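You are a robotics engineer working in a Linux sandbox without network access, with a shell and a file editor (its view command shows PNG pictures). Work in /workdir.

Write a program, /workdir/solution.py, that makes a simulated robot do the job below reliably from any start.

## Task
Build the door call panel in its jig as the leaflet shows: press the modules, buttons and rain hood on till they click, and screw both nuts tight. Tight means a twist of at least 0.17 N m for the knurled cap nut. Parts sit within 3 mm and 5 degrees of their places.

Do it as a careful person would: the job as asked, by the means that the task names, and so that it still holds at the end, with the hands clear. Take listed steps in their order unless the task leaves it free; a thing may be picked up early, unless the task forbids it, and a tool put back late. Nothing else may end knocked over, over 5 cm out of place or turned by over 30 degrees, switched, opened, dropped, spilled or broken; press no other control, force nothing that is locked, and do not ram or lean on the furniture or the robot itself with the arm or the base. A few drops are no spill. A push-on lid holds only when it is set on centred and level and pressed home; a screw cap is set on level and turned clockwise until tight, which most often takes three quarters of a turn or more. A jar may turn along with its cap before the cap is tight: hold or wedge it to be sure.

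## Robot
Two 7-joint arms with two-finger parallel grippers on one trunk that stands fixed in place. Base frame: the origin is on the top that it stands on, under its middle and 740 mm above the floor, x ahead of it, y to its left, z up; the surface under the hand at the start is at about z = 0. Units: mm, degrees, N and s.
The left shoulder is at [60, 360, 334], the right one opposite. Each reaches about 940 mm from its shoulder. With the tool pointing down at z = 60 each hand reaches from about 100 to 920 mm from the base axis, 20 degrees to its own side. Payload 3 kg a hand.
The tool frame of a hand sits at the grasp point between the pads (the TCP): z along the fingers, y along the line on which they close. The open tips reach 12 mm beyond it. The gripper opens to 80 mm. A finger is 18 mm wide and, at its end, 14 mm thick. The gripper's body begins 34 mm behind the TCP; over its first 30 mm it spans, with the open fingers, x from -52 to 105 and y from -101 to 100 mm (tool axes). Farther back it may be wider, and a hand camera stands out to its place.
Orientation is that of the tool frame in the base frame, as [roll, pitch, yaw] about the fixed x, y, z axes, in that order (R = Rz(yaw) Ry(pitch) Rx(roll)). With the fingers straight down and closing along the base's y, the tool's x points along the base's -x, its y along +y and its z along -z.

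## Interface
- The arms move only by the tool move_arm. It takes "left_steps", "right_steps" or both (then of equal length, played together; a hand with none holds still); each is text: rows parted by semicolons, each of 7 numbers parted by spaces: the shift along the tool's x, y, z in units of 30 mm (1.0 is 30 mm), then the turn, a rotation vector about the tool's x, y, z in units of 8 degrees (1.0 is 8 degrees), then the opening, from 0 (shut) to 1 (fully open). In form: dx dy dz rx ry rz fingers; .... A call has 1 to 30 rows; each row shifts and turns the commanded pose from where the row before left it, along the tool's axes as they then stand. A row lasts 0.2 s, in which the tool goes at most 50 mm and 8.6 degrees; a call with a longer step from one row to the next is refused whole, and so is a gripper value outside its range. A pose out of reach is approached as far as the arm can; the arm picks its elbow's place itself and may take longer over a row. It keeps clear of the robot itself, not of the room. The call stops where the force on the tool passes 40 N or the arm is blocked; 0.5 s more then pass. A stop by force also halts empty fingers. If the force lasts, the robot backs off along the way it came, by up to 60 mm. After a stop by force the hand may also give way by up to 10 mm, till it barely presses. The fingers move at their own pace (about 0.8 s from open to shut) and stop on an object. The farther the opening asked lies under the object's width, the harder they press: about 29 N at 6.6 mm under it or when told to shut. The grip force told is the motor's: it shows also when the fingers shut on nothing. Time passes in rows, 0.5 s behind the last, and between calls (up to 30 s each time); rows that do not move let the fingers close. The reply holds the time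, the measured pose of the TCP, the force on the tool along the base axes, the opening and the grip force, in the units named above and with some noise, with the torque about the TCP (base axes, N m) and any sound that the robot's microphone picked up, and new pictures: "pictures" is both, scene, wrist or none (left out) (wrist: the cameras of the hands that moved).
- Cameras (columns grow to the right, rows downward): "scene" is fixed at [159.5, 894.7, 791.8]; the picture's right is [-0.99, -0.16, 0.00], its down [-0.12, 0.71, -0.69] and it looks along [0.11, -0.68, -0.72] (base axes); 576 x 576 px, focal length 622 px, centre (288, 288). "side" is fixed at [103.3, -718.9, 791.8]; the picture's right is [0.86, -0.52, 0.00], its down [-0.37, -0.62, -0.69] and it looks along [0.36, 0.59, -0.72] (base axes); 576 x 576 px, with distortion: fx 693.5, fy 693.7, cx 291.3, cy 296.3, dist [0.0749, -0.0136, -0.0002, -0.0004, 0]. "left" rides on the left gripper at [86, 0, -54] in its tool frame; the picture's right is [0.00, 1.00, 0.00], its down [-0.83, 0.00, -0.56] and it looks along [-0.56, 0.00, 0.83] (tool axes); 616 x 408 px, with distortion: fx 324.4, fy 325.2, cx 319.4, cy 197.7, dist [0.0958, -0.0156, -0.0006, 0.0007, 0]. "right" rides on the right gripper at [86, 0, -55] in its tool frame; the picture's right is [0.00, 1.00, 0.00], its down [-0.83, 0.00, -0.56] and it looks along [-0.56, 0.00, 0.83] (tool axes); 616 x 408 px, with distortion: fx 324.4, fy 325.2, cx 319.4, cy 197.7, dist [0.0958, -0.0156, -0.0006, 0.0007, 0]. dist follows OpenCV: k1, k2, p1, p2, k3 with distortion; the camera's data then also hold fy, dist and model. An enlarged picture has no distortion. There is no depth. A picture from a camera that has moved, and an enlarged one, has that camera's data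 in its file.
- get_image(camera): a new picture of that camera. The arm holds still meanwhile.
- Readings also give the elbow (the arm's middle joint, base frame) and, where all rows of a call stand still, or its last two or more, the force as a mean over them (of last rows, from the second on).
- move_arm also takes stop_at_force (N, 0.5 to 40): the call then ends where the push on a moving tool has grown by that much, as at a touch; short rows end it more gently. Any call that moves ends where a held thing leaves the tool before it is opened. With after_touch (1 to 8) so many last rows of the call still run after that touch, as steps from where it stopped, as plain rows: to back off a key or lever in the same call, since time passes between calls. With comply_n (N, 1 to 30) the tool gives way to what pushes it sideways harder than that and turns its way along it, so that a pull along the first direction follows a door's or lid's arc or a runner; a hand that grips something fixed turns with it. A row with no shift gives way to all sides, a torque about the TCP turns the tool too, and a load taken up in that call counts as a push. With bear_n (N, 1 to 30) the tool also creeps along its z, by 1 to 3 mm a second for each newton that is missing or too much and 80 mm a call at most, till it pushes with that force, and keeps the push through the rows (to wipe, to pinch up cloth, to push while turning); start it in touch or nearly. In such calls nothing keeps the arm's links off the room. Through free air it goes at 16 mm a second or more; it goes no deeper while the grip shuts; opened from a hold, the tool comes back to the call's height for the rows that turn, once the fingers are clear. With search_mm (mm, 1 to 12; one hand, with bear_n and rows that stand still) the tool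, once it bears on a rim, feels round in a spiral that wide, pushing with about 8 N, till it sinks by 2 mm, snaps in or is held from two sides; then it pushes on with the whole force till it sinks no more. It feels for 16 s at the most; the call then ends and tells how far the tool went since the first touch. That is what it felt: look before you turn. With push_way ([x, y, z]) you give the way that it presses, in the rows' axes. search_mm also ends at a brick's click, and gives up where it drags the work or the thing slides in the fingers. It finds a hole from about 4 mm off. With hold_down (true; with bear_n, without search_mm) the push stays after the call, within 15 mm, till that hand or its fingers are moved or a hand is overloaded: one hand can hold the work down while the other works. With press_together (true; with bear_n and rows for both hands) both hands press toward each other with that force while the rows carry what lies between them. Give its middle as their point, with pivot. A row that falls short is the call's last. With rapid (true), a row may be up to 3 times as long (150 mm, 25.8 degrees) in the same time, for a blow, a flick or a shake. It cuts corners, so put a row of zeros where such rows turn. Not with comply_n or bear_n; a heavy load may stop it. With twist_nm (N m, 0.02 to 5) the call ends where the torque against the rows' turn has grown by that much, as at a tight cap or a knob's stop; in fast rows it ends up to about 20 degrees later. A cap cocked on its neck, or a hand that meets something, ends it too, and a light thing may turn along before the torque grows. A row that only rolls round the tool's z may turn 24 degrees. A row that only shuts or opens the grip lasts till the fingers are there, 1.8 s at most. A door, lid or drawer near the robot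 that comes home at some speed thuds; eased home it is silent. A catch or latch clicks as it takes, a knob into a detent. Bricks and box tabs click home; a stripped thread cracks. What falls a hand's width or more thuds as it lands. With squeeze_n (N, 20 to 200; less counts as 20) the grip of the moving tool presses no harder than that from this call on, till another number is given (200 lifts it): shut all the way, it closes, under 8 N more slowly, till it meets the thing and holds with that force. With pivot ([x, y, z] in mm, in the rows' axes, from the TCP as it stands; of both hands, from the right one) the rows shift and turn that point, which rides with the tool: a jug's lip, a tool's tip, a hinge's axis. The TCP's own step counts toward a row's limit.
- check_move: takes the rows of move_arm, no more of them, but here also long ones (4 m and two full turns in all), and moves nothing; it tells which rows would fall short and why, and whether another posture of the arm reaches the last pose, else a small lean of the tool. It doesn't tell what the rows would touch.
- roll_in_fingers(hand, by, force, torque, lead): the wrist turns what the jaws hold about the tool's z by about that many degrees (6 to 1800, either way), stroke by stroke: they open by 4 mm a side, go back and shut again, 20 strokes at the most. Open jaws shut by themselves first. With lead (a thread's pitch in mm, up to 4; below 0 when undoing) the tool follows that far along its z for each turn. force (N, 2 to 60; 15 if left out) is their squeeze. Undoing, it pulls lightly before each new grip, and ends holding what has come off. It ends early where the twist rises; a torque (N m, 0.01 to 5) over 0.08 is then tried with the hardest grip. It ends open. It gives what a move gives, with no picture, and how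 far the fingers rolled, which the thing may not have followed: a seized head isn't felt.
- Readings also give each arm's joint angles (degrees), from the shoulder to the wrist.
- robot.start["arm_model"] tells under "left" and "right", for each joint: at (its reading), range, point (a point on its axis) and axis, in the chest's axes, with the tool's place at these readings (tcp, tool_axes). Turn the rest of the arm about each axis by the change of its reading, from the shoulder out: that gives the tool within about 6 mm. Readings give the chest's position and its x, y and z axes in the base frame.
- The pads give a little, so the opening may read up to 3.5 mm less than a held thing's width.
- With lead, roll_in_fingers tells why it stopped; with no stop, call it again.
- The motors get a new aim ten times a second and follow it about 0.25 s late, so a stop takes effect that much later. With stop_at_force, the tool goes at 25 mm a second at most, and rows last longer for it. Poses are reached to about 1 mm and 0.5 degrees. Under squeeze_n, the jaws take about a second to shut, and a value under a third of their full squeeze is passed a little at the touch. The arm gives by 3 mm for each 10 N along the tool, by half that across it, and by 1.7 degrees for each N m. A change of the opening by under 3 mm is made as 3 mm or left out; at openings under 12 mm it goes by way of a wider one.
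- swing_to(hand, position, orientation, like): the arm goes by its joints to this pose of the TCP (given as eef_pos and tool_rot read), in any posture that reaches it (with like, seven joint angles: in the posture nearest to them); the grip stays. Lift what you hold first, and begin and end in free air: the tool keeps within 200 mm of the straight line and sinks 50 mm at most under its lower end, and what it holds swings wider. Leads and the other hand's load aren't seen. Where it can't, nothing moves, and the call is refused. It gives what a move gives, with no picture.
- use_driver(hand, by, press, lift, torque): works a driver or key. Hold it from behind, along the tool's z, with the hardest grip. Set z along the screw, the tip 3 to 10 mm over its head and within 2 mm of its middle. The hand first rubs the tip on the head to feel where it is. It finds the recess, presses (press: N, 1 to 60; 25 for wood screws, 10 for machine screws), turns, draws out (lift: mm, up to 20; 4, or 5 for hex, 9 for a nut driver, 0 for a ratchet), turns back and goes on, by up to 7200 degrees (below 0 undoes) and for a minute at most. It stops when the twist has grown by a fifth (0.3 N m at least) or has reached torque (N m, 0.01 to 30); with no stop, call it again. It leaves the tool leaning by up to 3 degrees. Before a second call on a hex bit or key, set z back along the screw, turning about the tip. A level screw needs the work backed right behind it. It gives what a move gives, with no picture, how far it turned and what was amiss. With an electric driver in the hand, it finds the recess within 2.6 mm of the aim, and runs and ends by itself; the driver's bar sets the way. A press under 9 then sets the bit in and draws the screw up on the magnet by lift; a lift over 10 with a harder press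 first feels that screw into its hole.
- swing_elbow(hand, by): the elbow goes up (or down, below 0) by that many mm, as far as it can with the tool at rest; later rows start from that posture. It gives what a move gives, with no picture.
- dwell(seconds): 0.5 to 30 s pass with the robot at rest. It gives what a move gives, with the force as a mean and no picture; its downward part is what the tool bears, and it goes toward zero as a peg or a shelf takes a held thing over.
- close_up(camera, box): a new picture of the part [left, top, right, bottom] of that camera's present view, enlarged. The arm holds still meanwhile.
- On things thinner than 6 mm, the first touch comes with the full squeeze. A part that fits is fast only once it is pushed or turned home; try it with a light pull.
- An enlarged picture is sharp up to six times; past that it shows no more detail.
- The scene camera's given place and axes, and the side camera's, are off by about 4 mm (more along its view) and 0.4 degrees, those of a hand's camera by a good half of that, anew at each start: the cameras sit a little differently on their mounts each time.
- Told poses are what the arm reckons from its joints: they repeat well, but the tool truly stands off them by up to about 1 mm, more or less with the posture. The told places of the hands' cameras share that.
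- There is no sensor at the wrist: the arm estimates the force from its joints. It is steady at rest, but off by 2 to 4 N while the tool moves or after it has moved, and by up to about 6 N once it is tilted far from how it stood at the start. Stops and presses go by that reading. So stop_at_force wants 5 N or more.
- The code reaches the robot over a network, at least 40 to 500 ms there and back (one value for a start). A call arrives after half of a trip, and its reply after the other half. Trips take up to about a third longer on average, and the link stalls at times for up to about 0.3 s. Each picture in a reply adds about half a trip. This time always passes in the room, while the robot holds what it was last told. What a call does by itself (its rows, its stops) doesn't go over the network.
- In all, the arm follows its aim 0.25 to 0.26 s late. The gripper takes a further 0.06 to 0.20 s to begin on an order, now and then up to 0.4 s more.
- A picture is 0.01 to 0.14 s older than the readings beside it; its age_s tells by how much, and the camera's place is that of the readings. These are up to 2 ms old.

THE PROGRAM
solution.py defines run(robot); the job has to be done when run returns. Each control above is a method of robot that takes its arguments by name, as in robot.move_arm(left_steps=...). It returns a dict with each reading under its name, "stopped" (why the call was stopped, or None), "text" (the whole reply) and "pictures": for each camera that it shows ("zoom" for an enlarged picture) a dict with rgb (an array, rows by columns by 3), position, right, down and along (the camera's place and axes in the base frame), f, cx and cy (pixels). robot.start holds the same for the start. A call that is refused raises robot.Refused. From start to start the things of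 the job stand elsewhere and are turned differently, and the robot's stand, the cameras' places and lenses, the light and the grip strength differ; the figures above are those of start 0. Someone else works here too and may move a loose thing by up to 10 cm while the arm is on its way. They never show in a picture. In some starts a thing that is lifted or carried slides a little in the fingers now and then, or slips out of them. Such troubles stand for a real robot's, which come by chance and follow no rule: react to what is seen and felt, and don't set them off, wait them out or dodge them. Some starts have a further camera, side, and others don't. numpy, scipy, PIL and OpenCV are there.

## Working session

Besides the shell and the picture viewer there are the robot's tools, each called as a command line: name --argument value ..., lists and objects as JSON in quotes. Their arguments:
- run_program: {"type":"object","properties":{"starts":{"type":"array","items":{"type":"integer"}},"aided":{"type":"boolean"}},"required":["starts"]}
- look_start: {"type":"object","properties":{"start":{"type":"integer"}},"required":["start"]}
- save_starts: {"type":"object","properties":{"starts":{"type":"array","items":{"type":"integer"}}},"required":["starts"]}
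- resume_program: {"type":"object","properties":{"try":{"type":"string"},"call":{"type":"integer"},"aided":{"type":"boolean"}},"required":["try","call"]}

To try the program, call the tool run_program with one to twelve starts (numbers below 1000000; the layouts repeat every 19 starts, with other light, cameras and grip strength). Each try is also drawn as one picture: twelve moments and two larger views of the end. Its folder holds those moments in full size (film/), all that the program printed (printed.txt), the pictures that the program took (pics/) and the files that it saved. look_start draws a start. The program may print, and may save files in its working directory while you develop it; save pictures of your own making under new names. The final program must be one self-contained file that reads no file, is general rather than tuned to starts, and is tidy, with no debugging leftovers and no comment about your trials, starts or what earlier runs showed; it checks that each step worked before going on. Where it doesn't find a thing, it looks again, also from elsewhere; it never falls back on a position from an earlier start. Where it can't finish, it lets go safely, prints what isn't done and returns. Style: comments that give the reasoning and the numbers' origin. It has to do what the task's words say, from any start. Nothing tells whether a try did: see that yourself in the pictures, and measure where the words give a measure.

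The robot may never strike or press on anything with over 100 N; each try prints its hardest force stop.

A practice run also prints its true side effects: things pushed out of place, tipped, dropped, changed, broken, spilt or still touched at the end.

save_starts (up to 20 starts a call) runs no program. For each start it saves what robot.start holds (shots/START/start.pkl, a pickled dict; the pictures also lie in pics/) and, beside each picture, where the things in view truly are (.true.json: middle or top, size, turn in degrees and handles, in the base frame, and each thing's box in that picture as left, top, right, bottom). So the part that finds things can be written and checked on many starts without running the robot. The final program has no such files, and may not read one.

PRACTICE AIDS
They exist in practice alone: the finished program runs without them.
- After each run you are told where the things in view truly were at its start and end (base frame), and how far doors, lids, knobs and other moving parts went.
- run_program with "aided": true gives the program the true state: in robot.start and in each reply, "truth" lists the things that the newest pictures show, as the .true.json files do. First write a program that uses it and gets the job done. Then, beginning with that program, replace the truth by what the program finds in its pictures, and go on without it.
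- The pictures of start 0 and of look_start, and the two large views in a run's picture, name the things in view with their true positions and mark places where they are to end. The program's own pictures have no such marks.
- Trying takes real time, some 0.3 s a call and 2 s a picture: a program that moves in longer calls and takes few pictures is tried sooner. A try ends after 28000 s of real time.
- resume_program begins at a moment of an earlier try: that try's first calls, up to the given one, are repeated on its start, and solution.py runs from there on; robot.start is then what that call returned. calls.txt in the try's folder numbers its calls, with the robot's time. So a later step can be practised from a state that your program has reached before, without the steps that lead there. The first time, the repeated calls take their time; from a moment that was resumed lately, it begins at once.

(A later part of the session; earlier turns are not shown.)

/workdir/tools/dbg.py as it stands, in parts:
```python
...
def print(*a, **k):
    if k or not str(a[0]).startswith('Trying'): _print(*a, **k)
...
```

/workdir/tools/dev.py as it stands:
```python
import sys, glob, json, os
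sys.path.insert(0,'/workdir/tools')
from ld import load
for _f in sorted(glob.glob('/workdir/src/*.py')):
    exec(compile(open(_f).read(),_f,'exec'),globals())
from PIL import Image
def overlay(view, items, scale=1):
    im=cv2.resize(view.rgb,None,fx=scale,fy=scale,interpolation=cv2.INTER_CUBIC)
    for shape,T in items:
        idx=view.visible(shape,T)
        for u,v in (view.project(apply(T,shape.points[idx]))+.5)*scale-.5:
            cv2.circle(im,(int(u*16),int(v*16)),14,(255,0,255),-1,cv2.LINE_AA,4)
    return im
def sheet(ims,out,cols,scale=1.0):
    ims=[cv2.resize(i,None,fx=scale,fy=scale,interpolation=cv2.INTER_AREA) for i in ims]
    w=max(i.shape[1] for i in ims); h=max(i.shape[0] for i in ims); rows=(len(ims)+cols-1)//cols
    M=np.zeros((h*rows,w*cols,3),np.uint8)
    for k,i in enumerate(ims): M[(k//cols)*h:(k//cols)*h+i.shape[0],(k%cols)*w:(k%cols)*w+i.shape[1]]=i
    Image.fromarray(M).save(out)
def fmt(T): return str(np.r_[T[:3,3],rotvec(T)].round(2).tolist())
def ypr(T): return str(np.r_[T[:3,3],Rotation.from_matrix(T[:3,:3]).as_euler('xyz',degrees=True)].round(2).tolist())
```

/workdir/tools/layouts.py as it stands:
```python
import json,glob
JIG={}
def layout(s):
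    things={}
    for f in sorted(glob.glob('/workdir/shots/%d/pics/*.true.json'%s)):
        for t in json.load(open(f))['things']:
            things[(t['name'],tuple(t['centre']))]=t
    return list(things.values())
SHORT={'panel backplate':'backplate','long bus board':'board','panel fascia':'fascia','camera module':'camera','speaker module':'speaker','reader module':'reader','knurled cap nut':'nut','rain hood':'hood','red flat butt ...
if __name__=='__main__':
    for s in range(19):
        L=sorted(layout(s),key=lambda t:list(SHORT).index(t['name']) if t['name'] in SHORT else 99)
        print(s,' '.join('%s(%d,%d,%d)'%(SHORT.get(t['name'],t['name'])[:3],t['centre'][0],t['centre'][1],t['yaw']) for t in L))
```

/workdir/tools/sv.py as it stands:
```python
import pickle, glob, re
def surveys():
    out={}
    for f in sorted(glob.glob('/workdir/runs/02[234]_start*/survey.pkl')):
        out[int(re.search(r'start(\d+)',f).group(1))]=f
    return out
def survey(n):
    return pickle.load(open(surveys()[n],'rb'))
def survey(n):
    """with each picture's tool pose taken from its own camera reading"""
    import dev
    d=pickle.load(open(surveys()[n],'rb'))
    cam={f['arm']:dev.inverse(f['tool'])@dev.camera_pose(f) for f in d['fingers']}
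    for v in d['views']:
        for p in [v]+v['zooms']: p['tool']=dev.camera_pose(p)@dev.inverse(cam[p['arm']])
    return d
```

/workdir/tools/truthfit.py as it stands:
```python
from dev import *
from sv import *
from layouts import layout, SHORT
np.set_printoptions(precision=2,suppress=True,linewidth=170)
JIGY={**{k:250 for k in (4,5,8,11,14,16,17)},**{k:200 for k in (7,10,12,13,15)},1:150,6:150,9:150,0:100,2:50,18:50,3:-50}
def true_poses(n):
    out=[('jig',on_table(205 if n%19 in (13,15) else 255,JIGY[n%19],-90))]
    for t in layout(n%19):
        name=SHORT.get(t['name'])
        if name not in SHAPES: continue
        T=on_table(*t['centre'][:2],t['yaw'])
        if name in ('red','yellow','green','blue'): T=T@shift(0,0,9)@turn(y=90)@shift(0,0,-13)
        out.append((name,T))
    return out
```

View /tmp/m3.png

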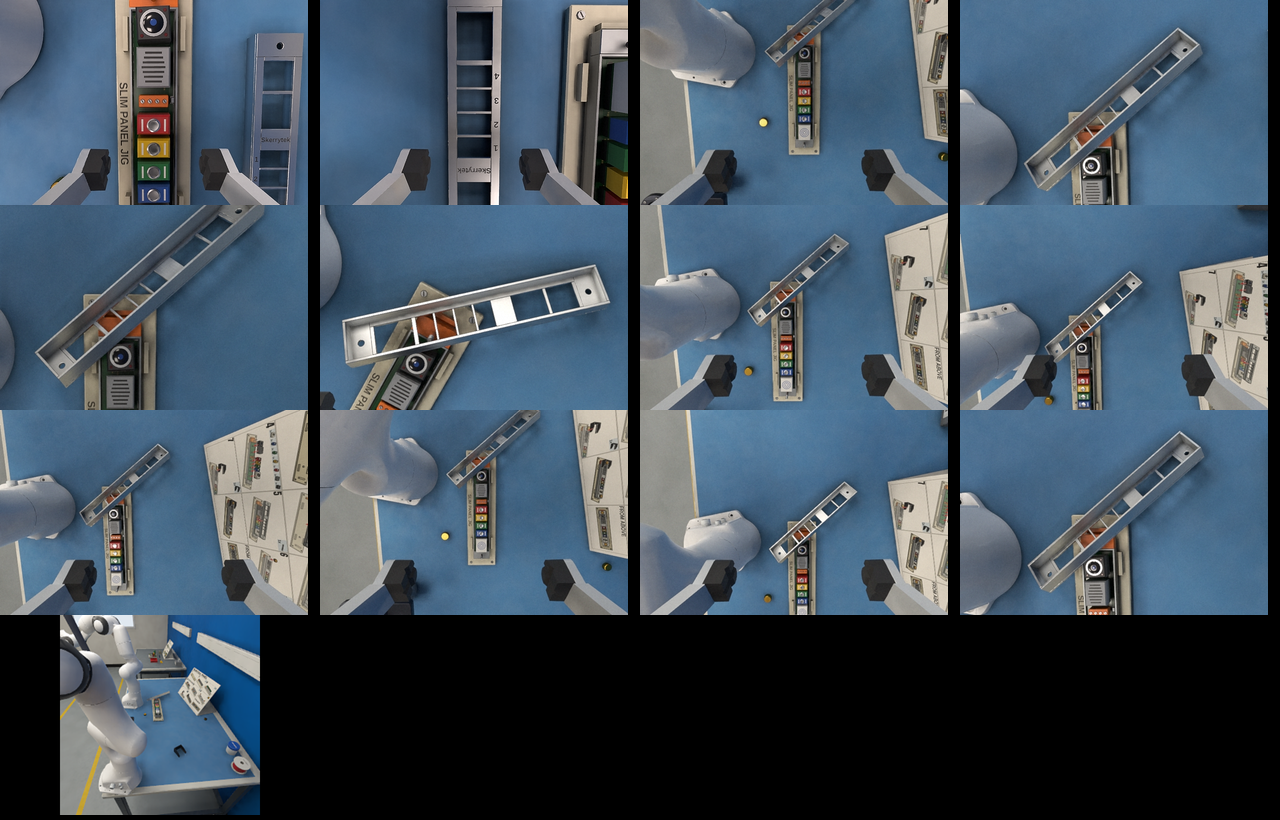

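```bash
cd /workdir; cat > solution.py <<'E'
def run(robot):
    print(robot.start['text'])
    print('stopped:', robot.start.get('stopped'))
    for cam in ('scene', 'right'):
        robot.get_image(camera=cam)
E
cat src/55_room.py; sed -n 205,240p src/20_shapes.py
```

```text
# ---------------------------------------------------------------------------------------------
# What is known of the room
# ---------------------------------------------------------------------------------------------

class Thing:
    def __init__(self, kind, x=0.0, z=0.0):
        self.kind, self.shape = kind, SHAPES[kind]
        self.seat = shift(x, 0, z)              # its place in the panel, from the jig's underside
        self.pose, self.score = None, 0.0       # where it lies, and how well it was seen there
        self.last_seen = None                   # where to look first when it is lost
        self.aslant = False                     # whether it may lie other than flat on the table
        self.searches = 0                       # how often it was sought since it was last held
        self.seated = False                     # whether it lies on its seat, loose or not
        self.fitted = False                     # whether it is part of the panel
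        self.tries = 0                          # how often it was taken to its seat

    @property
    def item(self):
        return self.shape, self.pose

    @property
    def middle(self):
        return apply(self.pose, self.shape.middle)

    def put(self, pose, score=1.0, aslant=False):
        self.pose, self.score, self.aslant = pose, score, aslant

    def lose(self, place=None):
        self.last_seen = self.middle if place is None else place
        self.pose, self.score, self.seated = None, 0.0, False


# The ground as a grid of points, as far as the arms reach and their cameras see.
CELL = 5
GROUND = np.stack(np.meshgrid(np.arange(-150, 900, CELL), np.arange(-800, 1000, CELL), 0.0,
                              indexing='ij'), -1)[:, :, 0]


def on_ground(view, mask):
    """A mask of pixels, carried over to the cells of the ground."""
    uv = view.project(GROUND)
    return (sample(mask.astype(np.uint8), uv.round()) > 0) & view.inside(uv)


class Room:
    def __init__(self, things):
        self.things = things
        self.leaflet = Thing('leaflet')
        self.clutter = np.zeros((0, 4))
        self.snapped = False        # whether a click was heard since a part was last picked up
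        self.mat = np.array([[-150, -800], [900, 1000]])        # its near right and far left corner
        # Till the table has been seen, the hands stay high and come no nearer to the wall.
        self.floor, self.wall = 290.0, 720.0

    def known(self, without=()):
        return [t.item for t in (*self.things, self.leaflet)
                if t.pose is not None and t not in without]

    def on_mat(self, points, margin=0):
        places = points[:, :2]
        return ((places > self.mat[0] + margin) & (places < self.mat[1] - margin)).all(1)

    def unexplained(self, view, *without):
        """The pixels over the mat that show neither it, nor the robot, nor a known thing."""
        mask = (view.paints[..., 0] < 0.3) & ~view.hidden & ~view.covered(self.known(without), 3)
        v, u = np.nonzero(mask)
        mask[v, u] = self.on_mat(view.ground(np.c_[u, v]))
        return cv2.morphologyEx(mask.astype(np.uint8), cv2.MORPH_OPEN, np.ones((2, 2)))

    def expected(self, view, without):
        """How well each pixel fits the paint that the mat and the known things would show there."""
        solids = [(paint, apply(T, corners)) for shape, T in self.known([without])
                  for paint, corners in shape.solids]
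        drawn = np.zeros(view.rgb.shape[:2], np.uint8)
        for paint, corners in sorted(solids, key=lambda solid: solid[1][:, 2].max()):
            cv2.fillConvexPoly(drawn, view.outline(corners), list(PAINTS).index(paint))
        near = [cv2.dilate(np.uint8(drawn == i), None) for i in range(len(PAINTS))]
        return (view.paints * np.dstack(near)).max(2)

    def chart_mat(self, views):
        """Find the mat's edges, and the leaflet from the bare mat round its foot."""
        bare = np.any([on_ground(v, (v.paints[..., 0] > 0.5) & ~v.hidden) for v in views], axis=0)
        labels, _ = ndimage.label(ndimage.binary_opening(bare, iterations=2))
        cells = GROUND[labels == np.bincount(labels[labels > 0]).argmax()][:, :2]
        self.mat = np.percentile(cells, [0.7, 99.9], axis=0)
        # The table ends 40 mm beyond the mat, and the wall stands right behind it.
        self.floor, self.wall = 45.0, self.mat[1, 0] + 35

        x, y = np.mgrid[-300:301:CELL, -300:301:CELL]
        best = (0.4, None)
        for yaw in range(-130, -49, 2):     # the leaflet faces the robot, more or less
            along, back, _ = apply(turn(z=-yaw), np.stack([x, y, 0 * x], -1)).transpose(2, 0, 1)
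            outside = np.maximum(np.abs(along) - 210, -96.5 - back)
            inner, outer = (outside < 0) & (back < -20), (outside > 0) & (outside < 25) & (back < 0)
            foot = outer / outer.sum() - 4 * inner / inner.sum()
            merit = cv2.filter2D(bare.astype(np.float32), -1, foot, borderType=cv2.BORDER_CONSTANT)
            # The mat's own far edge looks much the same from the front.
            merit[GROUND[..., 0] > self.mat[1, 0] + 40] = 0
            if merit.max() > best[0]:
                best = merit.max(), on_table(*GROUND.reshape(-1, 3)[merit.argmax(), :2], yaw)
        if best[1] is not None:
            freedom = [4, 4, 0.5, 0.1, 0.1, 1]
            self.leaflet.pose, _ = fit_pose(self.leaflet.shape, best[1], views, freedom)
        return bare

    def chart_clutter(self, views, bare):
        """Whatever else stands on the mat counts as 80 mm high, more than a tub or a carton."""
        foreign = np.any([on_ground(view, self.unexplained(view)) for view in views], axis=0)
        cells = GROUND[::2, ::2][ndimage.binary_opening(foreign & ~bare, iterations=2)[::2, ::2]]
        self.clutter = spheres(np.vstack([cells + [0, 0, z] for z in (10, 30, 50, 70)]), 10)

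    def obstacles(self, without=()):
        return np.vstack([self.clutter, *[spheres(apply(T, shape.bulk), 0)
                                          for shape, T in self.known(without)]])

    def wall_gaps(self, points):
        """From 420 mm up a cable duct runs along the wall, and stands out from it by 40 mm."""
        return self.wall - points[..., 0] - np.clip(points[..., 2] - 360, 0, 40)

    def link_gap(self, links):
        tall, centres, radii = self.obstacles(), links[..., :3], links[..., 3:]
        return np.minimum.reduce([sphere_gap(links, tall[tall[:, 2] > 60]),
                                  (centres - radii)[..., 2].min(1),
                                  self.wall_gaps(centres + radii).min(1)])

    def box_gaps(self, boxes, poses, obstacles, floor, enough):
        """How far some boxes keep off obstacles, floor and wall at each pose, up to `enough`."""
        corners = box_corners(boxes) @ poses[:, :3, :3].transpose(0, 2, 1) + poses[:, None, :3, 3]
        lows, highs = corners.min(1), corners.max(1)
        gaps = np.minimum(lows[:, 2] - floor, self.wall_gaps(highs)).clip(max=enough)

        def within(points, low, high):
            reach = enough + points[:, 3:]
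            return points[((points[:, :3] > low - reach) & (points[:, :3] < high + reach)).all(1)]

        obstacles = within(obstacles, lows.min(0), highs.max(0))
        for i in np.flatnonzero(gaps > 0) if len(obstacles) else ():
            near = within(obstacles, lows[i], highs[i])
            if not len(near):
                continue
            near[:, :3] = apply(inverse(poses[i]), near[:, :3])
            near = within(near, boxes[..., 0].min(0), boxes[..., 1].max(0))
            gaps[i] = (box_distance(boxes, near[:, :3]) - near[:, 3]).min(initial=gaps[i])
        return gaps

    def travel_gap(self, poses, gap, load):
        """How far the hand and its load keep off the room at each of the tool's poses."""
        bulk = [(hand_boxes(load.width if load else gap), poses)]
        if load:
            bulk.append((load.thing.shape.bounds, poses @ inverse(load.grasp)))
        obstacles = self.obstacles()
        return np.min([self.box_gaps(*b, obstacles, self.floor, 20) for b in bulk], axis=0)
    s.pinch('x', BLOCK_X - 6, BLOCK_X + 6, -14, 14, 1.6, 16.6, cost=1.0)
    return s.finish(2.0)


def fascia_shape():
    """An open tray. Its underside's lines are set in by 0.25 mm, so as to show from below only."""
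    s = Shape()
    bars = [-142]
    for x, length, _, _ in MODULES.values():
        x0, x1 = x - length / 2 - 0.75, x + length / 2 + 0.75
        s.loop(rectangle(x0, x1, -15.75, 15.75, 19.5))
        s.loop(rectangle(x0 - 0.25, x1 + 0.25, -16, 16, 17))
        bars += [x0, x1]
    for x0, x1 in zip(bars[::2], bars[1::2] + [142]):
        s.box('steel', x0, x1, -15.75, 15.75, 17, 19.5, edges='')
    for a in (-1, 1):
        s.box('steel', -142, 142, 21.5 * a, 24 * a, 0, 17, edges='')
        s.box('steel', 139.5 * a, 142 * a, -21.5, 21.5, 0, 17, edges='')
        s.box('steel', -142, 142, 15.75 * a, 24 * a, 17, 19.5, edges='')
        s.loop(rectangle(118 * a, 142 * a, -24, 24, 19.5))
        for y in (-24, 24):
            s.line((142 * a, y, 0), (142 * a, y, 19.5))
        s.line((-118, 24 * a, 19.5), (118, 24 * a, 19.5))
        s.line((-142, 24 * a, 17), (142, 24 * a, 17))
        s.loop(circle(STUD_X * a, 0, 3.6, 19.5, 16))
        s.loop(circle(STUD_X * a, 0, 3.6, 17, 16))
    for inset in (0.25, 2.25):
        s.loop(rectangle(inset - 142, 142 - inset, inset - 24, 24 - inset, 0))
    s.pinch('y', -142, 142, -24, 24, 0, 19.5, (0, -20, 20, -40, 40, -60, 60))
    s.pinch('z', -142, 142, -24, 24, 0, 19.5, (0, -40, 40))
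    # Beside the leaflet the hand has room only to take it through the windows, by its widest bar.
    s.pinch('x', bars[4], bars[5], -15.75, 15.75, 14, 19.5)
    s.can_stand = True
    return s.finish(2.0)
```

resume_program --try "065_start4131" --call 1563

```text
start 4131: the program ran to its end; ended at 2963 s after 2 calls; force stops 0; side effects: cp cover is still touched; picture: runs/066_start4131/film.png
truly, at the start (base frame, mm): panel backplate middle [354.0, 300.0, 21.0], turned -96.0 degrees; long bus board middle [246.0, 691.0, 9.0], turned -9.0 degrees; panel fascia middle [447.0, 261.0, 10.0], turned -93.0 degrees; camera module middle [386.0, -52.0, 13.0], turned 78.0 degrees; speaker module middle [532.0, 88.0, 13.0], turned -166.0 degrees; red flat button middle [305.0, -99.0, 9.0], turned 58.0 degrees; yellow flat button middle [108.0, -218.0, 9.0], turned 135.0 degrees; green flat button middle [294.0, -31.0, 9.0], turned -50.0 degrees; blue flat button middle [132.0, 108.0, 9.0], turned 66.0 degrees; reader module middle [395.0, 7.0, 13.0], turned 73.0 degrees; knurled cap nut middle [199.0, 131.0, 7.0], turned -62.0 degrees; knurled cap nut middle [645.0, 70.0, 7.0], turned 42.0 degrees; rain hood middle [367.0, -230.0, 17.0], turned -63.0 degrees; leaflet middle [641.0, 348.0, 133.0], turned -79.0 degrees; sealed screw tub middle [696.0, -250.0, 32.0], turned -86.0 degrees; wire reel middle [686.0, -360.0, 24.0], turned -83.0 degrees
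truly, at the end (base frame, mm): panel backplate middle [256.0, 249.0, 31.0], turned -90.0 degrees; long bus board middle [255.0, 249.0, 29.0], turned -90.0 degrees; panel fascia middle [255.0, 292.0, 140.0], turned -165.0 degrees; camera module middle [255.0, 347.0, 35.0], turned 92.0 degrees; speaker module middle [255.0, 309.0, 35.0], turned -90.0 degrees; red flat button middle [255.0, 257.0, 35.0], turned 90.0 degrees; yellow flat button middle [255.0, 235.0, 35.0], turned 90.0 degrees; green flat button middle [255.0, 213.0, 35.0], turned -90.0 degrees; blue flat button middle [255.0, 191.0, 35.0], turned 90.0 degrees; reader module middle [255.0, 156.0, 35.0], turned -90.0 degrees; knurled cap nut middle [147.0, 173.0, 7.0], turned -64.0 degrees; knurled cap nut middle [645.0, 70.0, 7.0], turned 42.0 degrees; rain hood middle [367.0, -230.0, 17.0], turned -63.0 degrees; leaflet middle [641.0, 348.0, 133.0], turned -79.0 degrees
time: 2961.6
left_eef_pos: [-504.0, 587.7, 298.5]
left_tool_rot: [-179.9, -0.2, -67.0]
left_contact_force: [0.1, 2.2, 0.6]
left_moment: [-0.2, 0.26, 0.02]
left_opening: 31.5
left_grip_force: 0.1
left_joint angles: [-153.1, 12.2, -5.2, 107.7, 1.1, 60.3, -45.8]
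left_elbow: [-75.0, 420.0, 626.0]
right_eef_pos: [245.9, 287.9, 147.5]
right_tool_rot: [170.1, -17.5, 166.5]
right_contact_force: [16.7, -24.9, -4.5]
right_moment: [-0.82, -0.39, 3.32]
right_opening: 70.7
right_grip_force: 36.9
right_joint angles: [75.4, 31.8, -4.5, 104.1, 32.7, 39.9, 62.3]
right_elbow: [126.0, -132.9, 558.9]
chest position: [0.0, -0.0, 334.1]
chest axes: [[1.0, 0.0, 0.0], [0.0, 1.0, 0.0], [0.0, 0.0, 1.0]]
stopped: None
```

```bash
cd /workdir; cp solution_065_clean.py solution.py; ls runs/066_start4131 runs/066_start4131/pics runs/066_start4131/film; diff -rq src src_065 && echo src_same
```

```text
runs/066_start4131:
calls.txt
film
film.png
pics
printed.txt
solution.py

runs/066_start4131/film:
00_0s.png
01_81s.png
02_134s.png
03_271s.png
04_528s.png
05_804s.png
06_996s.png
07_1360s.png
08_1856s.png
09_2428s.png
10_2694s.png
11_2963s.png

runs/066_start4131/pics:
1641_scene.json
1641_scene.png
1642_right.json
1642_right.png
src_same
```

View /workdir/runs/066_start4131/film.png

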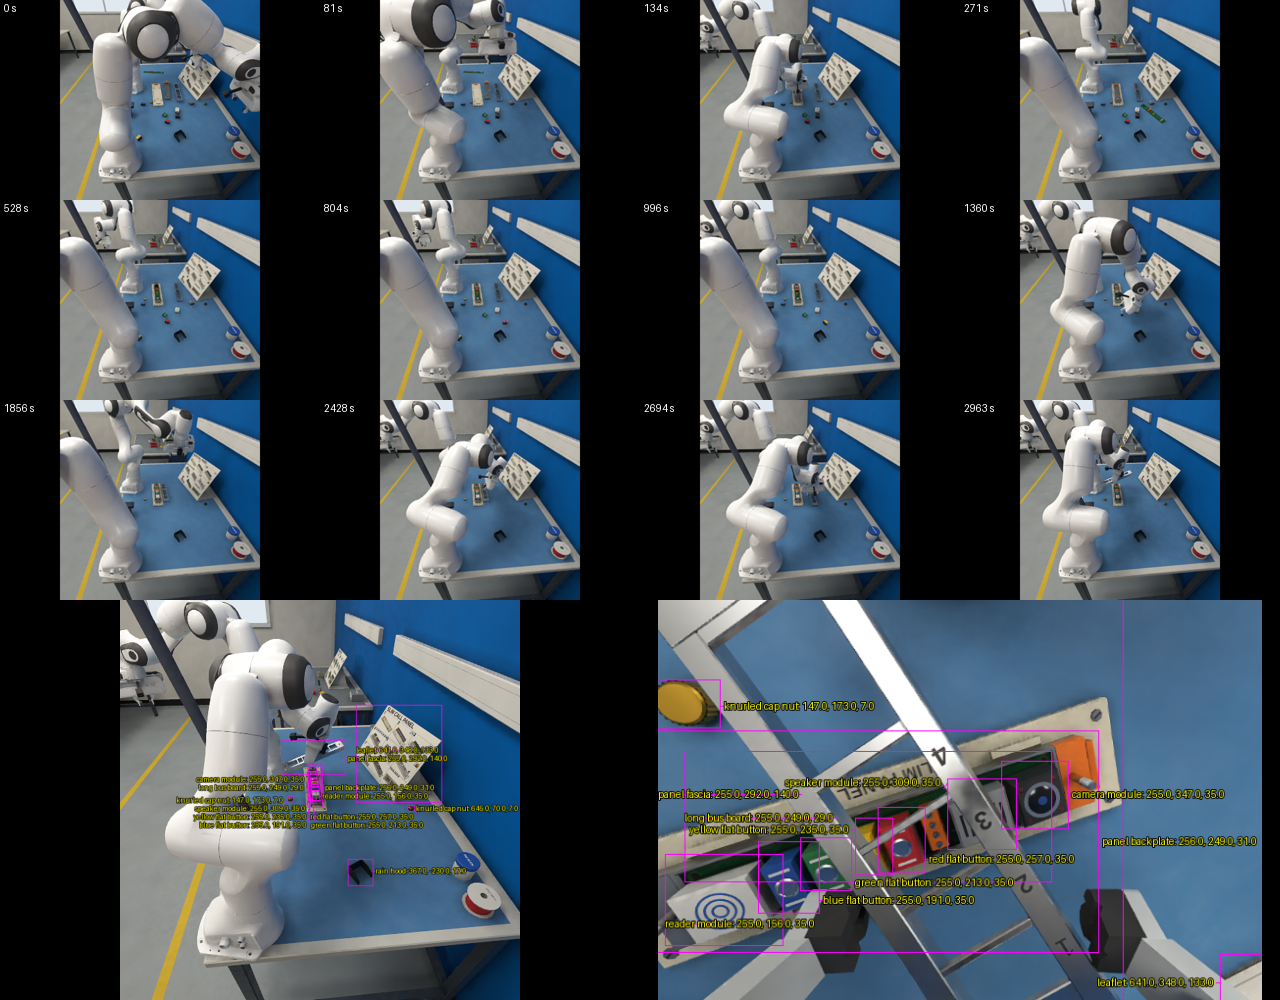

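```bash
cd /workdir; ls tools; echo; cat tools/dry.py; echo ------; cat tools/dbg.py; echo ------; cat tools/mk2.sh; echo -----; cat tools/quick.py; echo ----; cat tools/flip.py
```

```text
b1.py
b2.py
b3.py
b4.py
b5.py
bar.py
base.py
bundle.py
c1.py
dbg.py
dev.py
dry.py
e1.py
e2.py
e3.py
e4.py
e5.py
e6.py
edge.py
exp1.py
fing.py
flip.py
k1.py
k2.py
k3.py
k4.py
k5.py
k6.py
kin0.py
layouts.py
ld.py
lg.sh
mk.sh
mk2.sh
mont.py
moved.py
p1.py
p2.py
p3.py
p4.py
p5.py
plan1.py
plan2.py
plan3.py
plot.py
q1.py
q2.py
quick.py
res.py
rests.py
seg.sh
sm.sh
stat.py
sub.py
sv.py
sweep.py
tight.py
truthfit.py
vw.py
why.py
x1.py
x2.py
x3.py
x4.py
x5.py
x6.py
x7.py
x8.py
xa.py
xb.py

"""Dry run of planning and routes on a kinematic stand-in: dry.py N.. | dry.py RUN CALL"""
import sys,time,pickle
from truthfit import *
np.set_printoptions(precision=1, suppress=True, linewidth=200)
class Fake:
    class Refused(Exception): pass
    def __init__(s,n):
        s.start=pickle.load(open('/workdir/shots/%d/start.pkl'%(n%19),'rb')); s.r={k:v for k,v in s.start.items() if k not in('pictures',)}; s.r['stopped']=None; s.r['text']=''; s.swings=0
    def put(s,a,q):
        T=a.chain.forward(q)[0][0]; n=a.name; s.r=dict(s.r)
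        s.r[n+'_joint angles']=list(np.ravel(q)); s.r[n+'_eef_pos']=T[:3,3]; s.r[n+'_tool_rot']=Rotation.from_matrix(T[:3,:3]).as_euler('xyz',degrees=True); return s.r
    def swing_to(s,hand,position,orientation,like):
        s.swings+=1; a=s.arms[hand]; T=shift(*position); T[:3,:3]=Rotation.from_euler('xyz',orientation,degrees=True).as_matrix(); return s.put(a,a.chain.solve(T[None],np.array(like),free=True)[0])
    def check_move(s,**k): return {'text':''}
    def move_arm(s,**k):
        n='left' if 'left_steps' in k else 'right'; a=s.arms[n]; q=np.array(s.r[n+'_joint angles']); T=a.chain.forward(q)[0][0]
        for row in k[n+'_steps'].split(';'):
            v=np.array(row.split(),float); T=T@shift(*v[:3]*30)@turn(*v[3:6]*8); q,ok=a.chain.solve(T[None],q,free=True)
        s.put(a,q); s.r[n+'_opening']=max(v[6]*80,getattr(s,'width',0)); return s.r
def make(n):
    r=Fake(n); job=Job(r); r.arms={a.name:a for a in job.arms}; room=job.room
    room.floor=45; room.wall=780-50*(n%19 in (13,15)); room.mat=np.array([[-45,-650],[room.wall-35,850]])
    for k,T in true_poses(n):
        t=room.leaflet if k=='leaflet' else next(t for t in room.things if t.kind==k and t.pose is None)
        t.pose=T
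    job.jig.seated=True
    for a in job.arms: a.reply=r.put(a,PARKED); a.aim=a.pose
    for a in job.arms: a.reply=r.r
    return r,job
def restore(job,st):
    r=job.room
    for t,d in zip((*r.things,r.leaflet),st['things']): vars(t).update(d)
    vars(r).update(st['room'])
def lean(T): return round(math.copysign(math.degrees(math.acos(min(1,-T[2,2]))),T[2,0]))
def step(r,job,t,m):
    a=m.arm; r.width=0; a.grip(m.width+JAW_ROOM); stage='seat'
    try:
        if m.result is None: job.approach(a,m.target@m.grasp)
        stage='pick'; job.approach(a,t.pose@m.grasp); a.move(t.pose@m.grasp); r.width=m.width; a.grip(0)
        old=t.pose; a.load=Load(t,m.grasp,m.width); t.pose=None; a.rise(a.aim); stage='carry'
        job.approach(a,m.target@m.grasp); a.move(m.target@m.grasp); t.pose=m.target if m.result is None else m.result; a.let_go(); r.width=0
        t.fitted=t.seated=m.result is None
    except Trouble as e:
        job.planner.failures.append(job.planner.at)
        if a.load: t.pose=old; a.let_go()
        return '%s: %s'%(stage,e)
def play(n,r,job):
    out=[]; t00=time.process_time()
    for t in job.parts:
        for k in range(6):
            if t.fitted: break
            m=job.planner.plan(t,job.seat(t))
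            if m.arm is None: out.append('%s NOPLAN'%t.kind); break
            d='%s %s %.1f w%d l%d/%d%s'%(t.kind[:3],m.arm.name[0],m.cost,m.width,lean(t.pose@m.grasp),lean(m.target@m.grasp),'' if m.result is None else '>(%d,%d)'%tuple(m.result[:2,3]))
            e=step(r,job,t,m)
            if e or m.cost>(5 if m.result is None else 9): out.append(d+(' !!'+e if e else ''))
        if not t.fitted: t.pose=job.seat(t); t.fitted=t.seated=True; out.append(t.kind+' FAILED')
    print(n,'T%d'%(time.process_time()-t00),'sw%d'%r.swings,' | '.join(out),flush=True)
if __name__=='__main__':
    if '_' in sys.argv[1]:
        n=int(sys.argv[1].split('start')[1]); r,job=make(n); restore(job,pickle.load(open('/workdir/runs/%s/state_%04d.pkl'%(sys.argv[1],int(sys.argv[2])),'rb'))); play(n,r,job)
    else:
        for n in map(int,sys.argv[1:]): play(n,*make(n))
------


# ---- development logging ----
import os, sys, time, warnings
warnings.simplefilter('ignore')
np.set_printoptions(precision=2, suppress=True, linewidth=200)
_S = dict(n=0, t=0.0, calls=0, robot=None, truth=None)
_LOG = open('log.txt', 'w', buffering=1)
def log(*a): print('%4d %6.1f' % (_S['calls'], _S['t']), *a, file=_LOG)
def ypr(T): return ' '.join('%.1f' % v for v in np.r_[T[:3, 3], Rotation.from_matrix(T[:3, :3]).as_euler('xyz', degrees=True)])
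def vec(v): return '[' + ' '.join('%.2f' % x for x in v) + ']'
def _wrap(owner, name, after):
    old = owner[name] if isinstance(owner, dict) else getattr(owner, name)
    def new(*a, **k):
        r = old(*a, **k); after(r, *a, **k); return r
    owner.__setitem__(name, new) if isinstance(owner, dict) else setattr(owner, name, new)
def _save(view, items, tag):
    im = view.rgb.copy()
    for shape, T in items:
        for u, v in view.project(apply(T, shape.points[view.visible(shape, T)])):
            cv2.circle(im, (int(u * 16), int(v * 16)), 10, (255, 0, 255), -1, cv2.LINE_AA, 4)
    name = 'o%04d_%s.jpg' % (_S['calls'], tag); cv2.imwrite(name, im[..., ::-1], [cv2.IMWRITE_JPEG_QUALITY, 88])
def _keep(view, tag, **more):
    import pickle
    pickle.dump(dict(rgb=cv2.imencode('.png', view.rgb)[1], f=view.f, centre=view.centre, pose=view.pose, mat=view.mat, robot=view.robot, truth=_S['truth'], **more), open('v%04d_%s.pkl' % (_S['calls'], tag), 'wb'))
def _kind(shape): return next((k for k, s in SHAPES.items() if s is shape), 'panel')
def _fit(r, shape, guess, views, freedom, axes=np.eye(4)):
    f = sys._getframe(2); who = f.f_code.co_name
    if who in ('confirm', 'inspect', 'settle'): return
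    if who == '<listcomp>': who = sys._getframe(3).f_code.co_name
    if who == 'view_load' and freedom[0] == 3 and r[1] < .45: return
    d = difference(guess, r[0]); R = axes[:3, :3]
    log('  fit', who, _kind(shape), 'sup %.2f' % r[1], 'by', vec(np.r_[d[:3] @ R, d[3:] @ R]), '' if who in ('view_load', 'fit_mount') else ypr(r[0]))
    _save(views[0], [(shape, r[0])], who + '_' + _kind(shape))
_wrap(globals(), 'fit_pose', _fit)
def _confirm(r, view, shape, guess):
    if sys._getframe(2).f_code.co_name == 'identify': return
    log('  confirm', _kind(shape), 'score %.2f paint %.2f' % (r[0], paint_scores(view, paint_template(shape, r[1], 4), r[1][None])[0]), 'by', vec(difference(guess, r[1])), ypr(r[1])); _save(view, [(shape, r[1])], 'confirm_' + _kind(shape))
_wrap(globals(), 'confirm', _confirm)
def _identify(r, view, kinds, spots, pitch, *a):
    if pitch < 10: _keep(view, 'id', spots=spots, kinds=list(kinds))
    second = next((e for e in r if e[1] != r[0][1]), None) if r else None
    log('  identify', len(spots), '%.2f %s %s' % (r[0][0], r[0][1], ypr(r[0][2])) if r else list(kinds), '| %.2f %s' % second[:2] if second else '')
    if r and (pitch < 10 or r[0][0] > .4): _save(view, [(SHAPES[r[0][1]], r[0][2])], 'id_' + r[0][1])
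_wrap(globals(), 'identify', _identify)
def _lean(T): return round(math.copysign(math.degrees(math.acos(min(1, -T[2, 2]))), T[2, 0]))
def _plan(m, self, thing, seat, *a):
    log('PLAN', thing.kind, 'cpu %.0f' % time.process_time(), *([] if m.arm is None else [m.arm.name, 'cost %.1f w %.0f lean %d/%d' % (m.cost, m.width, _lean(thing.pose @ m.grasp), _lean(m.target @ m.grasp)), 'G', ypr(m.grasp), '->', 'seat' if m.result is None else ypr(m.result)]))
_wrap(Planner, 'plan', _plan)
def _down(r, self, arm, target):
    c = box_corners(arm.load.thing.shape.bounds); off = apply(arm.pose @ inverse(arm.load.grasp), c) - apply(target, c)
    log('  down' if r < 3.5 else '  HIGH', arm.load.thing.kind, 'mean', vec(off.mean(0)), 'max %.1f' % off[:, 2].max())
_wrap(Job, 'height_over', _down)
_wrap(Job, 'lower', lambda r, self, arm, target: log('  lower %.2f' % r))
_wrap(Arm, 'random_route', lambda r, self, a, b, n: log('  random_route', self.name, None if r is None else len(r), a.round(), b.round(), n))
_note = Arm.note
def note(self, reply):
    _S['t'] = reply['time']
    extra = [l[:130] for l in reply['text'].split('\n') if not l.startswith(('left_', 'right_', 'chest', 'time', 'stops so')) and 'joints allow' not in l and 'changed by as much' not in l]
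    f = sys._getframe(2); who = f.f_code.co_name
    if who == 'look' or who == 'touch' and not extra[1:] and 'heard' not in reply['text']: pass
    elif extra or reply['stopped'] or who == 'press_hood' or who == 'grip' and self.gap == 0 and f.f_back.f_code.co_name != 'screw':
        n = self.name
        log('   ', who, n[0], 'z %.1f' % reply[n + '_eef_pos'][2], 'F', reply[n + '_contact_force'], 'M', reply[n + '_moment'], 'o', reply[n + '_opening'], reply[n + '_grip_force'], 'STOP' if reply['stopped'] else '', *extra)
    _note(self, reply)
Arm.note = note
def _ti(self, *a): Exception.__init__(self, *a); log('TROUBLE', *a)
Trouble.__init__ = _ti
class Spy:
    def __init__(self, robot):
        self._r = robot
        if 'left' not in (robot.start.get('pictures') or {}) or 'right' not in robot.start['pictures']:
            pics = {n: robot.get_image(camera=n)['pictures'][n] for n in ('left', 'right')}
            self.start = {**robot.start, 'pictures': pics}
    def __getattr__(self, k):
        v = getattr(self._r, k)
        if k in ('start', 'Refused'): return v
        def call(**kw):
            _S['calls'] += 1
            try: r = v(**kw)
            except self._r.Refused as e:
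                log('REFUSED', k, str(e)[:100], np.round(kw.get('like', 0), 0), 'from', _S.get('q', {}).get(kw.get('hand')), 'other', _S.get('q', {}).get({'left': 'right', 'right': 'left'}.get(kw.get('hand')))); raise
            if 'left_joint angles' in r: _S['q'] = {n: np.round(r[n + '_joint angles']) for n in ('left', 'right')}
            if k == 'dwell': _S['last'] = r
            if k == 'close_up' and 'last' in _S:
                n, l = kw['camera'], _S['last']; T = shift(*l[n + '_eef_pos']); T[:3, :3] = Rotation.from_euler('xyz', l[n + '_tool_rot'], degrees=True).as_matrix()
                print(n, _S['calls'], *apply(inverse(T), r['pictures']['zoom']['position']).round(2), file=open('mounts.txt', 'a'))
            if r.get('truth'): _S['truth'] = r['truth']
            return r
        return call
def _truth(r, self, arm, part, *a):
    seat = self.seat(part, part.pose); d = difference(seat, part.pose); R = self.jig.pose[:3, :3]
    t = [t for t in _S['truth'] or [] if part.kind in t['name'] and norm(np.array(t['centre']) - part.middle) < 30]
    log('  CHECK', part.kind, 'miss %.1f' % r, vec(np.r_[d[:3] @ R, d[3:] @ R]), *([t[0]['centre'], t[0]['yaw'], t[0].get('tilt')] if t else []))
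_wrap(Job, 'check_seat', _truth)
_wrap(Job, 'free_turn', lambda r, self, arm, stud, way: way > 0 and log('  stroke', 8 * len(r), 'z %.1f aim %.1f nut %.1f' % (arm.pose[2, 3], arm.aim[2, 3], stud[2, 3]), 'F', arm.read('contact_force'), 'o', arm.read('opening')))
def _inspect(r, self, thing, guess):
    log('  inspect', thing.kind, '%.2f' % r, 'guess', ypr(guess), *([] if thing.pose is None else ['now', ypr(thing.pose)]), *[[t['centre'], t['yaw'], t.get('tilt')] for t in _S['truth'] or [] if thing.kind in t['name'] and norm(np.array(t['centre']) - apply(guess, thing.shape.middle)) < 60])
    for i, v in enumerate(_S["round"][:1]): _save(v, [(thing.shape, guess if thing.pose is None else thing.pose)], 'inspect%d' % i)
def _round(r, self, thing, point, height, corners=None):
    _S['round'] = r
    for i, v in enumerate(r): _keep(v, 'round%d' % i, kind=thing.kind, point=point, known=[(_kind(s), T) for s, T in self.room.known([thing])], tool=v.blockers[0][1], area=self.room.mat)
_wrap(Finder, 'inspect', _inspect); _wrap(Finder, 'views_round', _round)
import pickle, base64
def _dump(job):
    r = job.room
    st = dict(things=[{k: v for k, v in vars(t).items() if k != 'shape'} for t in (*r.things, r.leaflet)], room={k: v for k, v in vars(r).items() if k not in ('things', 'leaflet')},
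              arms=[dict(mat=a.mat, aim=a.aim, gap=a.gap, camera=a.camera) for a in job.arms])
    pickle.dump(st, open('state_%04d.pkl' % _S['calls'], 'wb'))
def _restore(job, st):
    r = job.room
    for t, d in zip((*r.things, r.leaflet), st['things']): vars(t).update(d)
    vars(r).update(st['room'])
    for a, d in zip(job.arms, st['arms']): vars(a).update(d)
_advance = Job.advance
def advance(self, part, *a): _dump(self); return _advance(self, part, *a)
Job.advance = advance
_run = run
_print = print
def print(*a, **k):
    if k or not str(a[0]).startswith('Trying'): _print(*a, **k)
def run(robot):
    _run(Spy(robot)); log('END cpu %.0f' % time.process_time())
------
#!/bin/sh
cd /workdir; cat src/[1-7]*.py "$@" > solution.py
-----
QUICK = True
----


# ---- harness: lay the fascia the wrong way up first ----
def _lay(job, t, rest):
    P = job.planner
    for _ in range(4):
        if t.pose is None: job.finder.seek(t)
        P.obstacles, P.rated = job.room.obstacles([t]), {}
        ms = [m for spot in itertools.islice(P.spots(t.pose, job.seat(t) @ shift(0, 200, 0)), 25) for m in P.to_table(t, t.pose, spot, rest)[:1]
              if abs(rest[2, 0]) > .9 or box_distance(job.jig.shape.bounds, apply(inverse(job.jig.pose) @ m.result, t.shape.bulk)).min() > 40]
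        if not ms: return log('HARNESS no move')
        m = min(ms, key=lambda m: m.cost)
        log('HARNESS', m.arm.name, 'cost %.1f w %.0f' % (m.cost, m.width), 'G', ypr(m.grasp), '->', ypr(m.result))
        try:
            job.pick(t, m); job.lay_down(m.arm, m.target, m.result); return
        except job.troubles: job.recover(t)
_build = Job.build
def build(self):
    t = next(p for p in self.parts if p.kind == 'fascia')
    k = (5, 3, 5, 4)[int(abs(self.arms[0].lens['f']) * 10) % 4]; log('HARNESS k', k)
    _lay(self, t, t.shape.rests[1]); _lay(self, t, t.shape.rests[k])
    log('HARNESS done', k)
    if QUICK:
        t.lose()
        for _ in range(8):
            self.attempt(t, straight=False)
            if t.pose is not None and t.pose[2, 2] > .9: break
        if t.pose is not None: self.finder.scan(*t.middle[:2], 450)
        return
    old = self.attempt
    def attempt(part, straight=True):
        if part is t and not _S.get('lost'): _S['lost'] = 1; t.lose()
        old(part, straight)
    self.attempt = attempt
    _build(self)
Job.build = build
```

```bash
cd /workdir; cat src/10_geometry.py; sed -n 1,130p src/20_shapes.py; cat runs/065_start4131/pics/1514_zoom.json
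```

```text
"""Build the door call panel in its jig.

Only the hands' cameras are used: they come close enough to place a part to half a millimetre.
Each thing is known as a few coloured solids. It is found by its paints, and then measured by
pulling its edges onto those of an enlarged picture: on the table, in the fingers and on its seat.

One arm works while the other stands back. A planner picks the arm and the grasp; where no single
grasp will do, as for the buttons that lie on their sides, the part is laid down on the way.
A push fit counts as done when its click is heard, a nut when its torque stops the hand, and any
other part when it is seen on its seat. Whatever goes otherwise raises Trouble: the part is then
put down or sought anew, and a fresh plan is made that avoids what failed.
"""

import collections
import contextlib
import functools
import itertools
import math
import re

import cv2
import numpy as np
from scipy import ndimage
from scipy.spatial import ConvexHull, cKDTree
from scipy.spatial.distance import cdist
from scipy.spatial.transform import Rotation


# ---------------------------------------------------------------------------------------------
# Poses: 4 x 4 matrices, in mm and degrees
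# ---------------------------------------------------------------------------------------------

def shift(x=0.0, y=0.0, z=0.0):
    T = np.eye(4)
    T[:3, 3] = x, y, z
    return T


def turn(x=0.0, y=0.0, z=0.0):
    """The turn by a rotation vector."""
    T = np.eye(4)
    T[:3, :3] = Rotation.from_rotvec([x, y, z], degrees=True).as_matrix()
    return T


def inverse(T):
    U = np.eye(4)
    U[:3, :3] = T[:3, :3].T
    U[:3, 3] = -T[:3, :3].T @ T[:3, 3]
    return U


def apply(T, points):
    return np.asarray(points, float) @ T[:3, :3].T + T[:3, 3]


def rotvec(T):
    return Rotation.from_matrix(T[:3, :3]).as_rotvec(degrees=True)


def nudge(T, step, centre=None):
    """T shifted by step[:3] and turned by step[3:] about a centre, both along the base axes."""
    centre = T[:3, 3] if centre is None else centre
    return shift(*(centre + step[:3])) @ turn(*step[3:]) @ shift(*-centre) @ T


def difference(A, B):
    """The nudge that takes pose A to pose B."""
    return np.r_[B[:3, 3] - A[:3, 3], rotvec(B @ inverse(A))]


def apart(A, B):
    """Distance and angle between two poses."""
    step = difference(A, B)
    return norm(step[:3]), norm(step[3:])


def norm(v):
    return float(np.linalg.norm(v))


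def heading(v):
    return math.degrees(math.atan2(v[1], v[0]))


def on_table(x, y, yaw):
    return shift(x, y, 0) @ turn(z=yaw)


# ---------------------------------------------------------------------------------------------
# Shapes of the things, measured in calibrated close-ups from several sides. x runs along the
# panel from its orange end, z = 0 is each thing's underside.
# ---------------------------------------------------------------------------------------------

# How each paint looks from above, once a picture is balanced so that the mat looks as given.
PAINTS = {
    'mat': (68, 102, 133), 'cream': (186, 179, 157), 'paper': (178, 173, 162),
    'white': (193, 190, 184), 'grey': (113, 113, 113), 'steel': (94, 100, 110),
    'black': (36, 36, 36), 'orange': (185, 95, 45), 'pcb': (25, 70, 38), 'brass': (150, 112, 22),
    'red': (160, 32, 32), 'yellow': (194, 155, 30), 'green': (35, 105, 52), 'blue': (30, 68, 142),
}


def rectangle(x0, x1, y0, y1, z):
    return [(x0, y0, z), (x1, y0, z), (x1, y1, z), (x0, y1, z)]


def circle(x, y, r, z, n=20):
    return [(x + r * math.cos(a), y + r * math.sin(a), z) for a in np.arange(n) * 2 * math.pi / n]


class Shape:
    """Coloured convex solids, and the lines that show on them as edges in a picture."""

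    def __init__(self):
        self.solids, self.lines, self.pinches = [], [], []
        self.symmetries = [np.eye(4)]
        self.can_stand = False      # whether it stays on its end although it is long

    def solid(self, colour, corners):
        self.solids.append((colour, np.array(corners, float)))

    def line(self, *points):
        self.lines += [np.array(pair, float) for pair in zip(points, points[1:])]

    def loop(self, points):
        self.line(*points, points[0])

    def box(self, colour, x0, x1, y0, y1, z0, z1, chamfer=0.0, edges='top sides'):
        """A box with its top edges chamfered; `edges` names those that show well."""
        (x0, x1), (y0, y1), c = sorted((x0, x1)), sorted((y0, y1)), chamfer
        foot, rim = rectangle(x0, x1, y0, y1, z0), rectangle(x0, x1, y0, y1, z1 - c)
        top = rectangle(x0 + c, x1 - c, y0 + c, y1 - c, z1)
        self.solid(colour, foot + rim + top)
        if 'top' in edges:
            self.loop(rim)
            if c:
                self.loop(top)
        if 'foot' in edges:
            self.loop(foot)
        if 'sides' in edges:
            for pair in zip(foot, rim):
                self.line(*pair)

    def peg(self, colour, x, y, r, z0, z1):
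        self.solid(colour, circle(x, y, r, z0, 12) + circle(x, y, r, z1, 12))

    def pinch(self, axis, x0, x1, y0, y1, z0, z1, offsets=(0,), cost=0.0):
        """A block that the jaws can close on along an axis, at its middle or so far beside it."""
        self.pinches.append((axis, np.array([[x0, y0, z0], [x1, y1, z1]]), offsets, cost))

    def finish(self, spacing):
        """Sample the lines and the faces, and keep each solid as its planes for ray casting."""
        points, tangents, owners = [], [], []
        for i, (a, b) in enumerate(self.lines):
            n = max(1, round(norm(b - a) / spacing))
            points += list(a + np.outer((np.arange(n) + 0.5) / n, b - a))
            tangents += [(b - a) / norm(b - a)] * n
            owners += [i] * n
        self.points, self.tangents, self.owners = map(np.array, (points, tangents, owners))
        hulls = [ConvexHull(corners) for _, corners in self.solids]
        self.planes = [np.unique(hull.equations.round(6), axis=0) for hull in hulls]
        self.corners = np.vstack([corners for _, corners in self.solids])
        self.bounds = np.column_stack([self.corners.min(0), self.corners.max(0)])[None]
        self.middle, self.size = self.bounds[0].mean(1), np.ptp(self.corners, axis=0)
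        self.is_long = self.size[0] > 200

        rng, rows = np.random.default_rng(0), []
        for (paint, corners), hull in zip(self.solids, hulls):
            faces = corners[hull.simplices]
            sides = faces[:, 1:] - faces[:, :1]
            areas = np.linalg.norm(np.cross(sides[:, 0], sides[:, 1]), axis=1) / 2
            i = np.searchsorted(areas.cumsum(), np.arange(0, hull.area - 1e-6, 3 * spacing ** 2))
            spots = (rng.dirichlet([1, 1, 1], len(i))[..., None] * faces[i]).sum(1)
            rows.append(np.c_[spots, hull.equations[i, :3], [list(PAINTS).index(paint)] * len(i)])
        rows = rng.permutation(np.vstack(rows))      # so that any first few are a fair sample
        for planes in self.planes:
            outside = rows[:, :3] + 0.2 * rows[:, 3:6]
            rows = rows[(outside @ planes[:, :3].T + planes[:, 3]).max(1) > 0]
        self.skin, self.normals, self.paints = rows[:, :3], rows[:, 3:6], rows[:, 6].astype(int)
        self.bulk = np.vstack([self.skin, self.corners, self.points])
        return self

    def rests(self):
        """The ways to lie on the table, upright first, each with the middle over the origin."""
        rests = []
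        for R in (np.eye(4), turn(y=90), turn(y=-90), turn(x=90), turn(x=-90), turn(x=180)):
            if not any(np.allclose((R @ S)[2], T[2] * [1, 1, 1, 0])
                       for S in self.symmetries for T in rests):
                x, y, _ = apply(R, self.middle)
                rests.append(shift(-x, -y, -apply(R, self.corners)[:, 2].min()) @ R)
        return [T for T in rests if T[2, 3] < 100 or self.can_stand]

    def stands(self, pose):
        return self.can_stand and abs(pose[2, 0]) > 0.9

    def hides(self, eye, points):
        """Which points a solid covers, seen from the eye (both in the shape's own frame)."""
        hidden = np.zeros(len(points), bool)
        for planes in self.planes:
            # The solids are shrunk a little, so that none hides its own edges.
            height = planes[:, :3] @ eye + planes[:, 3] + 0.08
            rate = (points - eye) @ planes[:, :3].T
            t = -height / np.where(np.abs(rate) < 1e-9, 1e-9, rate)
            enter = np.where(rate < -1e-9, t, 0).max(1)
            hidden |= enter < np.where(rate >= -1e-9, t, 1).min(1).clip(max=1)
        return hidden


def joined(items):
    """One shape for the edges of several (shape, pose) that move together."""
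    s = Shape()
    s.points = np.vstack([apply(T, shape.points) for shape, T in items])
    s.tangents = np.vstack([shape.tangents @ T[:3, :3].T for shape, T in items])
    s.planes = [planes @ inverse(T) for shape, T in items for planes in shape.planes]
    s.middle = s.points.mean(0)
{"position": [254.4, 336.5, 159.0], "right": [1.0, 0.0019, 0.0031], "down": [-0.0001, -0.8264, 0.563], "along": [0.0036, -0.563, -0.8264], "f": 338.2, "cx": 318.2, "cy": 199.1, "age_s": 0.04}
```

```bash
cd /workdir; df -h . | tail -1; ls runs | awk -F_ '{print $1}' | uniq -c | awk '{printf "%s:%s ", $2, $1}'; echo; for d in runs/*; do if [ -f $d/log.txt ] && [ -d $d/pics ] && [ $(ls $d/pics | wc -l) -gt 20 ]; then echo -n "$(basename $d) "; fi; done; echo; cat tools/ld.py; cat tools/truthfit.py | head -50
```

```text
/dev/vda        252G  5.4G   76G   7% /
002:1 003:1 004:1 005:1 006:1 007:1 008:1 009:1 010:1 011:1 012:1 013:1 014:1 015:1 016:1 017:1 018:1 019:1 020:1 021:1 022:2 023:12 024:5 025:1 026:1 027:1 028:4 029:1 030:1 031:4 032:1 033:2 034:1 035:1 036:1 037:10 038:12 039:1 040:1 041:1 042:1 043:1 044:1 045:1 046:12 047:1 048:12 049:12 050:1 051:1 052:1 053:1 054:12 055:12 056:4 057:6 058:1 059:1 060:4 061:6 062:3 063:12 064:2 065:12 066:1 
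050_start4076 051_start4083 052_start4083 053_start4076 054_start4085 054_start4086 054_start4087 054_start4091 054_start4094 054_start4095 054_start4097 054_start4098 054_start4099 054_start4100 054_start4102 054_start4103 056_start4200 056_start4201 056_start4202 056_start4203 057_start4200 057_start4202 057_start4203 057_start4204 057_start4205 057_start4206 061_start4203 061_start4205 061_start4207 061_start4208 061_start4209 061_start4210 062_start4209 062_start4211 062_start4212 064_start4213 064_start4218 
import json, numpy as np, glob
from PIL import Image
def load(png):
    c=json.load(open(png[:-4]+'.json'))
    c={k:(np.array(v) if isinstance(v,list) else v) for k,v in c.items()}
    c['rgb']=np.array(Image.open(png).convert('RGB'))
    return c
def ray(c,u,v):
    return c['along']+c['right']*(u-c['cx'])/c['f']+c['down']*(v-c['cy'])/c.get('fy',c['f'])
def hit(c,u,v,axis,val):
    d=ray(c,u,v); return c['position']+d*(val-c['position'][axis])/d[axis]
from dev import *
from sv import *
from layouts import layout, SHORT
np.set_printoptions(precision=2,suppress=True,linewidth=170)
JIGY={**{k:250 for k in (4,5,8,11,14,16,17)},**{k:200 for k in (7,10,12,13,15)},1:150,6:150,9:150,0:100,2:50,18:50,3:-50}
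def true_poses(n):
    out=[('jig',on_table(205 if n%19 in (13,15) else 255,JIGY[n%19],-90))]
    for t in layout(n%19):
        name=SHORT.get(t['name'])
        if name not in SHAPES: continue
        T=on_table(*t['centre'][:2],t['yaw'])
        if name in ('red','yellow','green','blue'): T=T@shift(0,0,9)@turn(y=90)@shift(0,0,-13)
        out.append((name,T))
    return out
```

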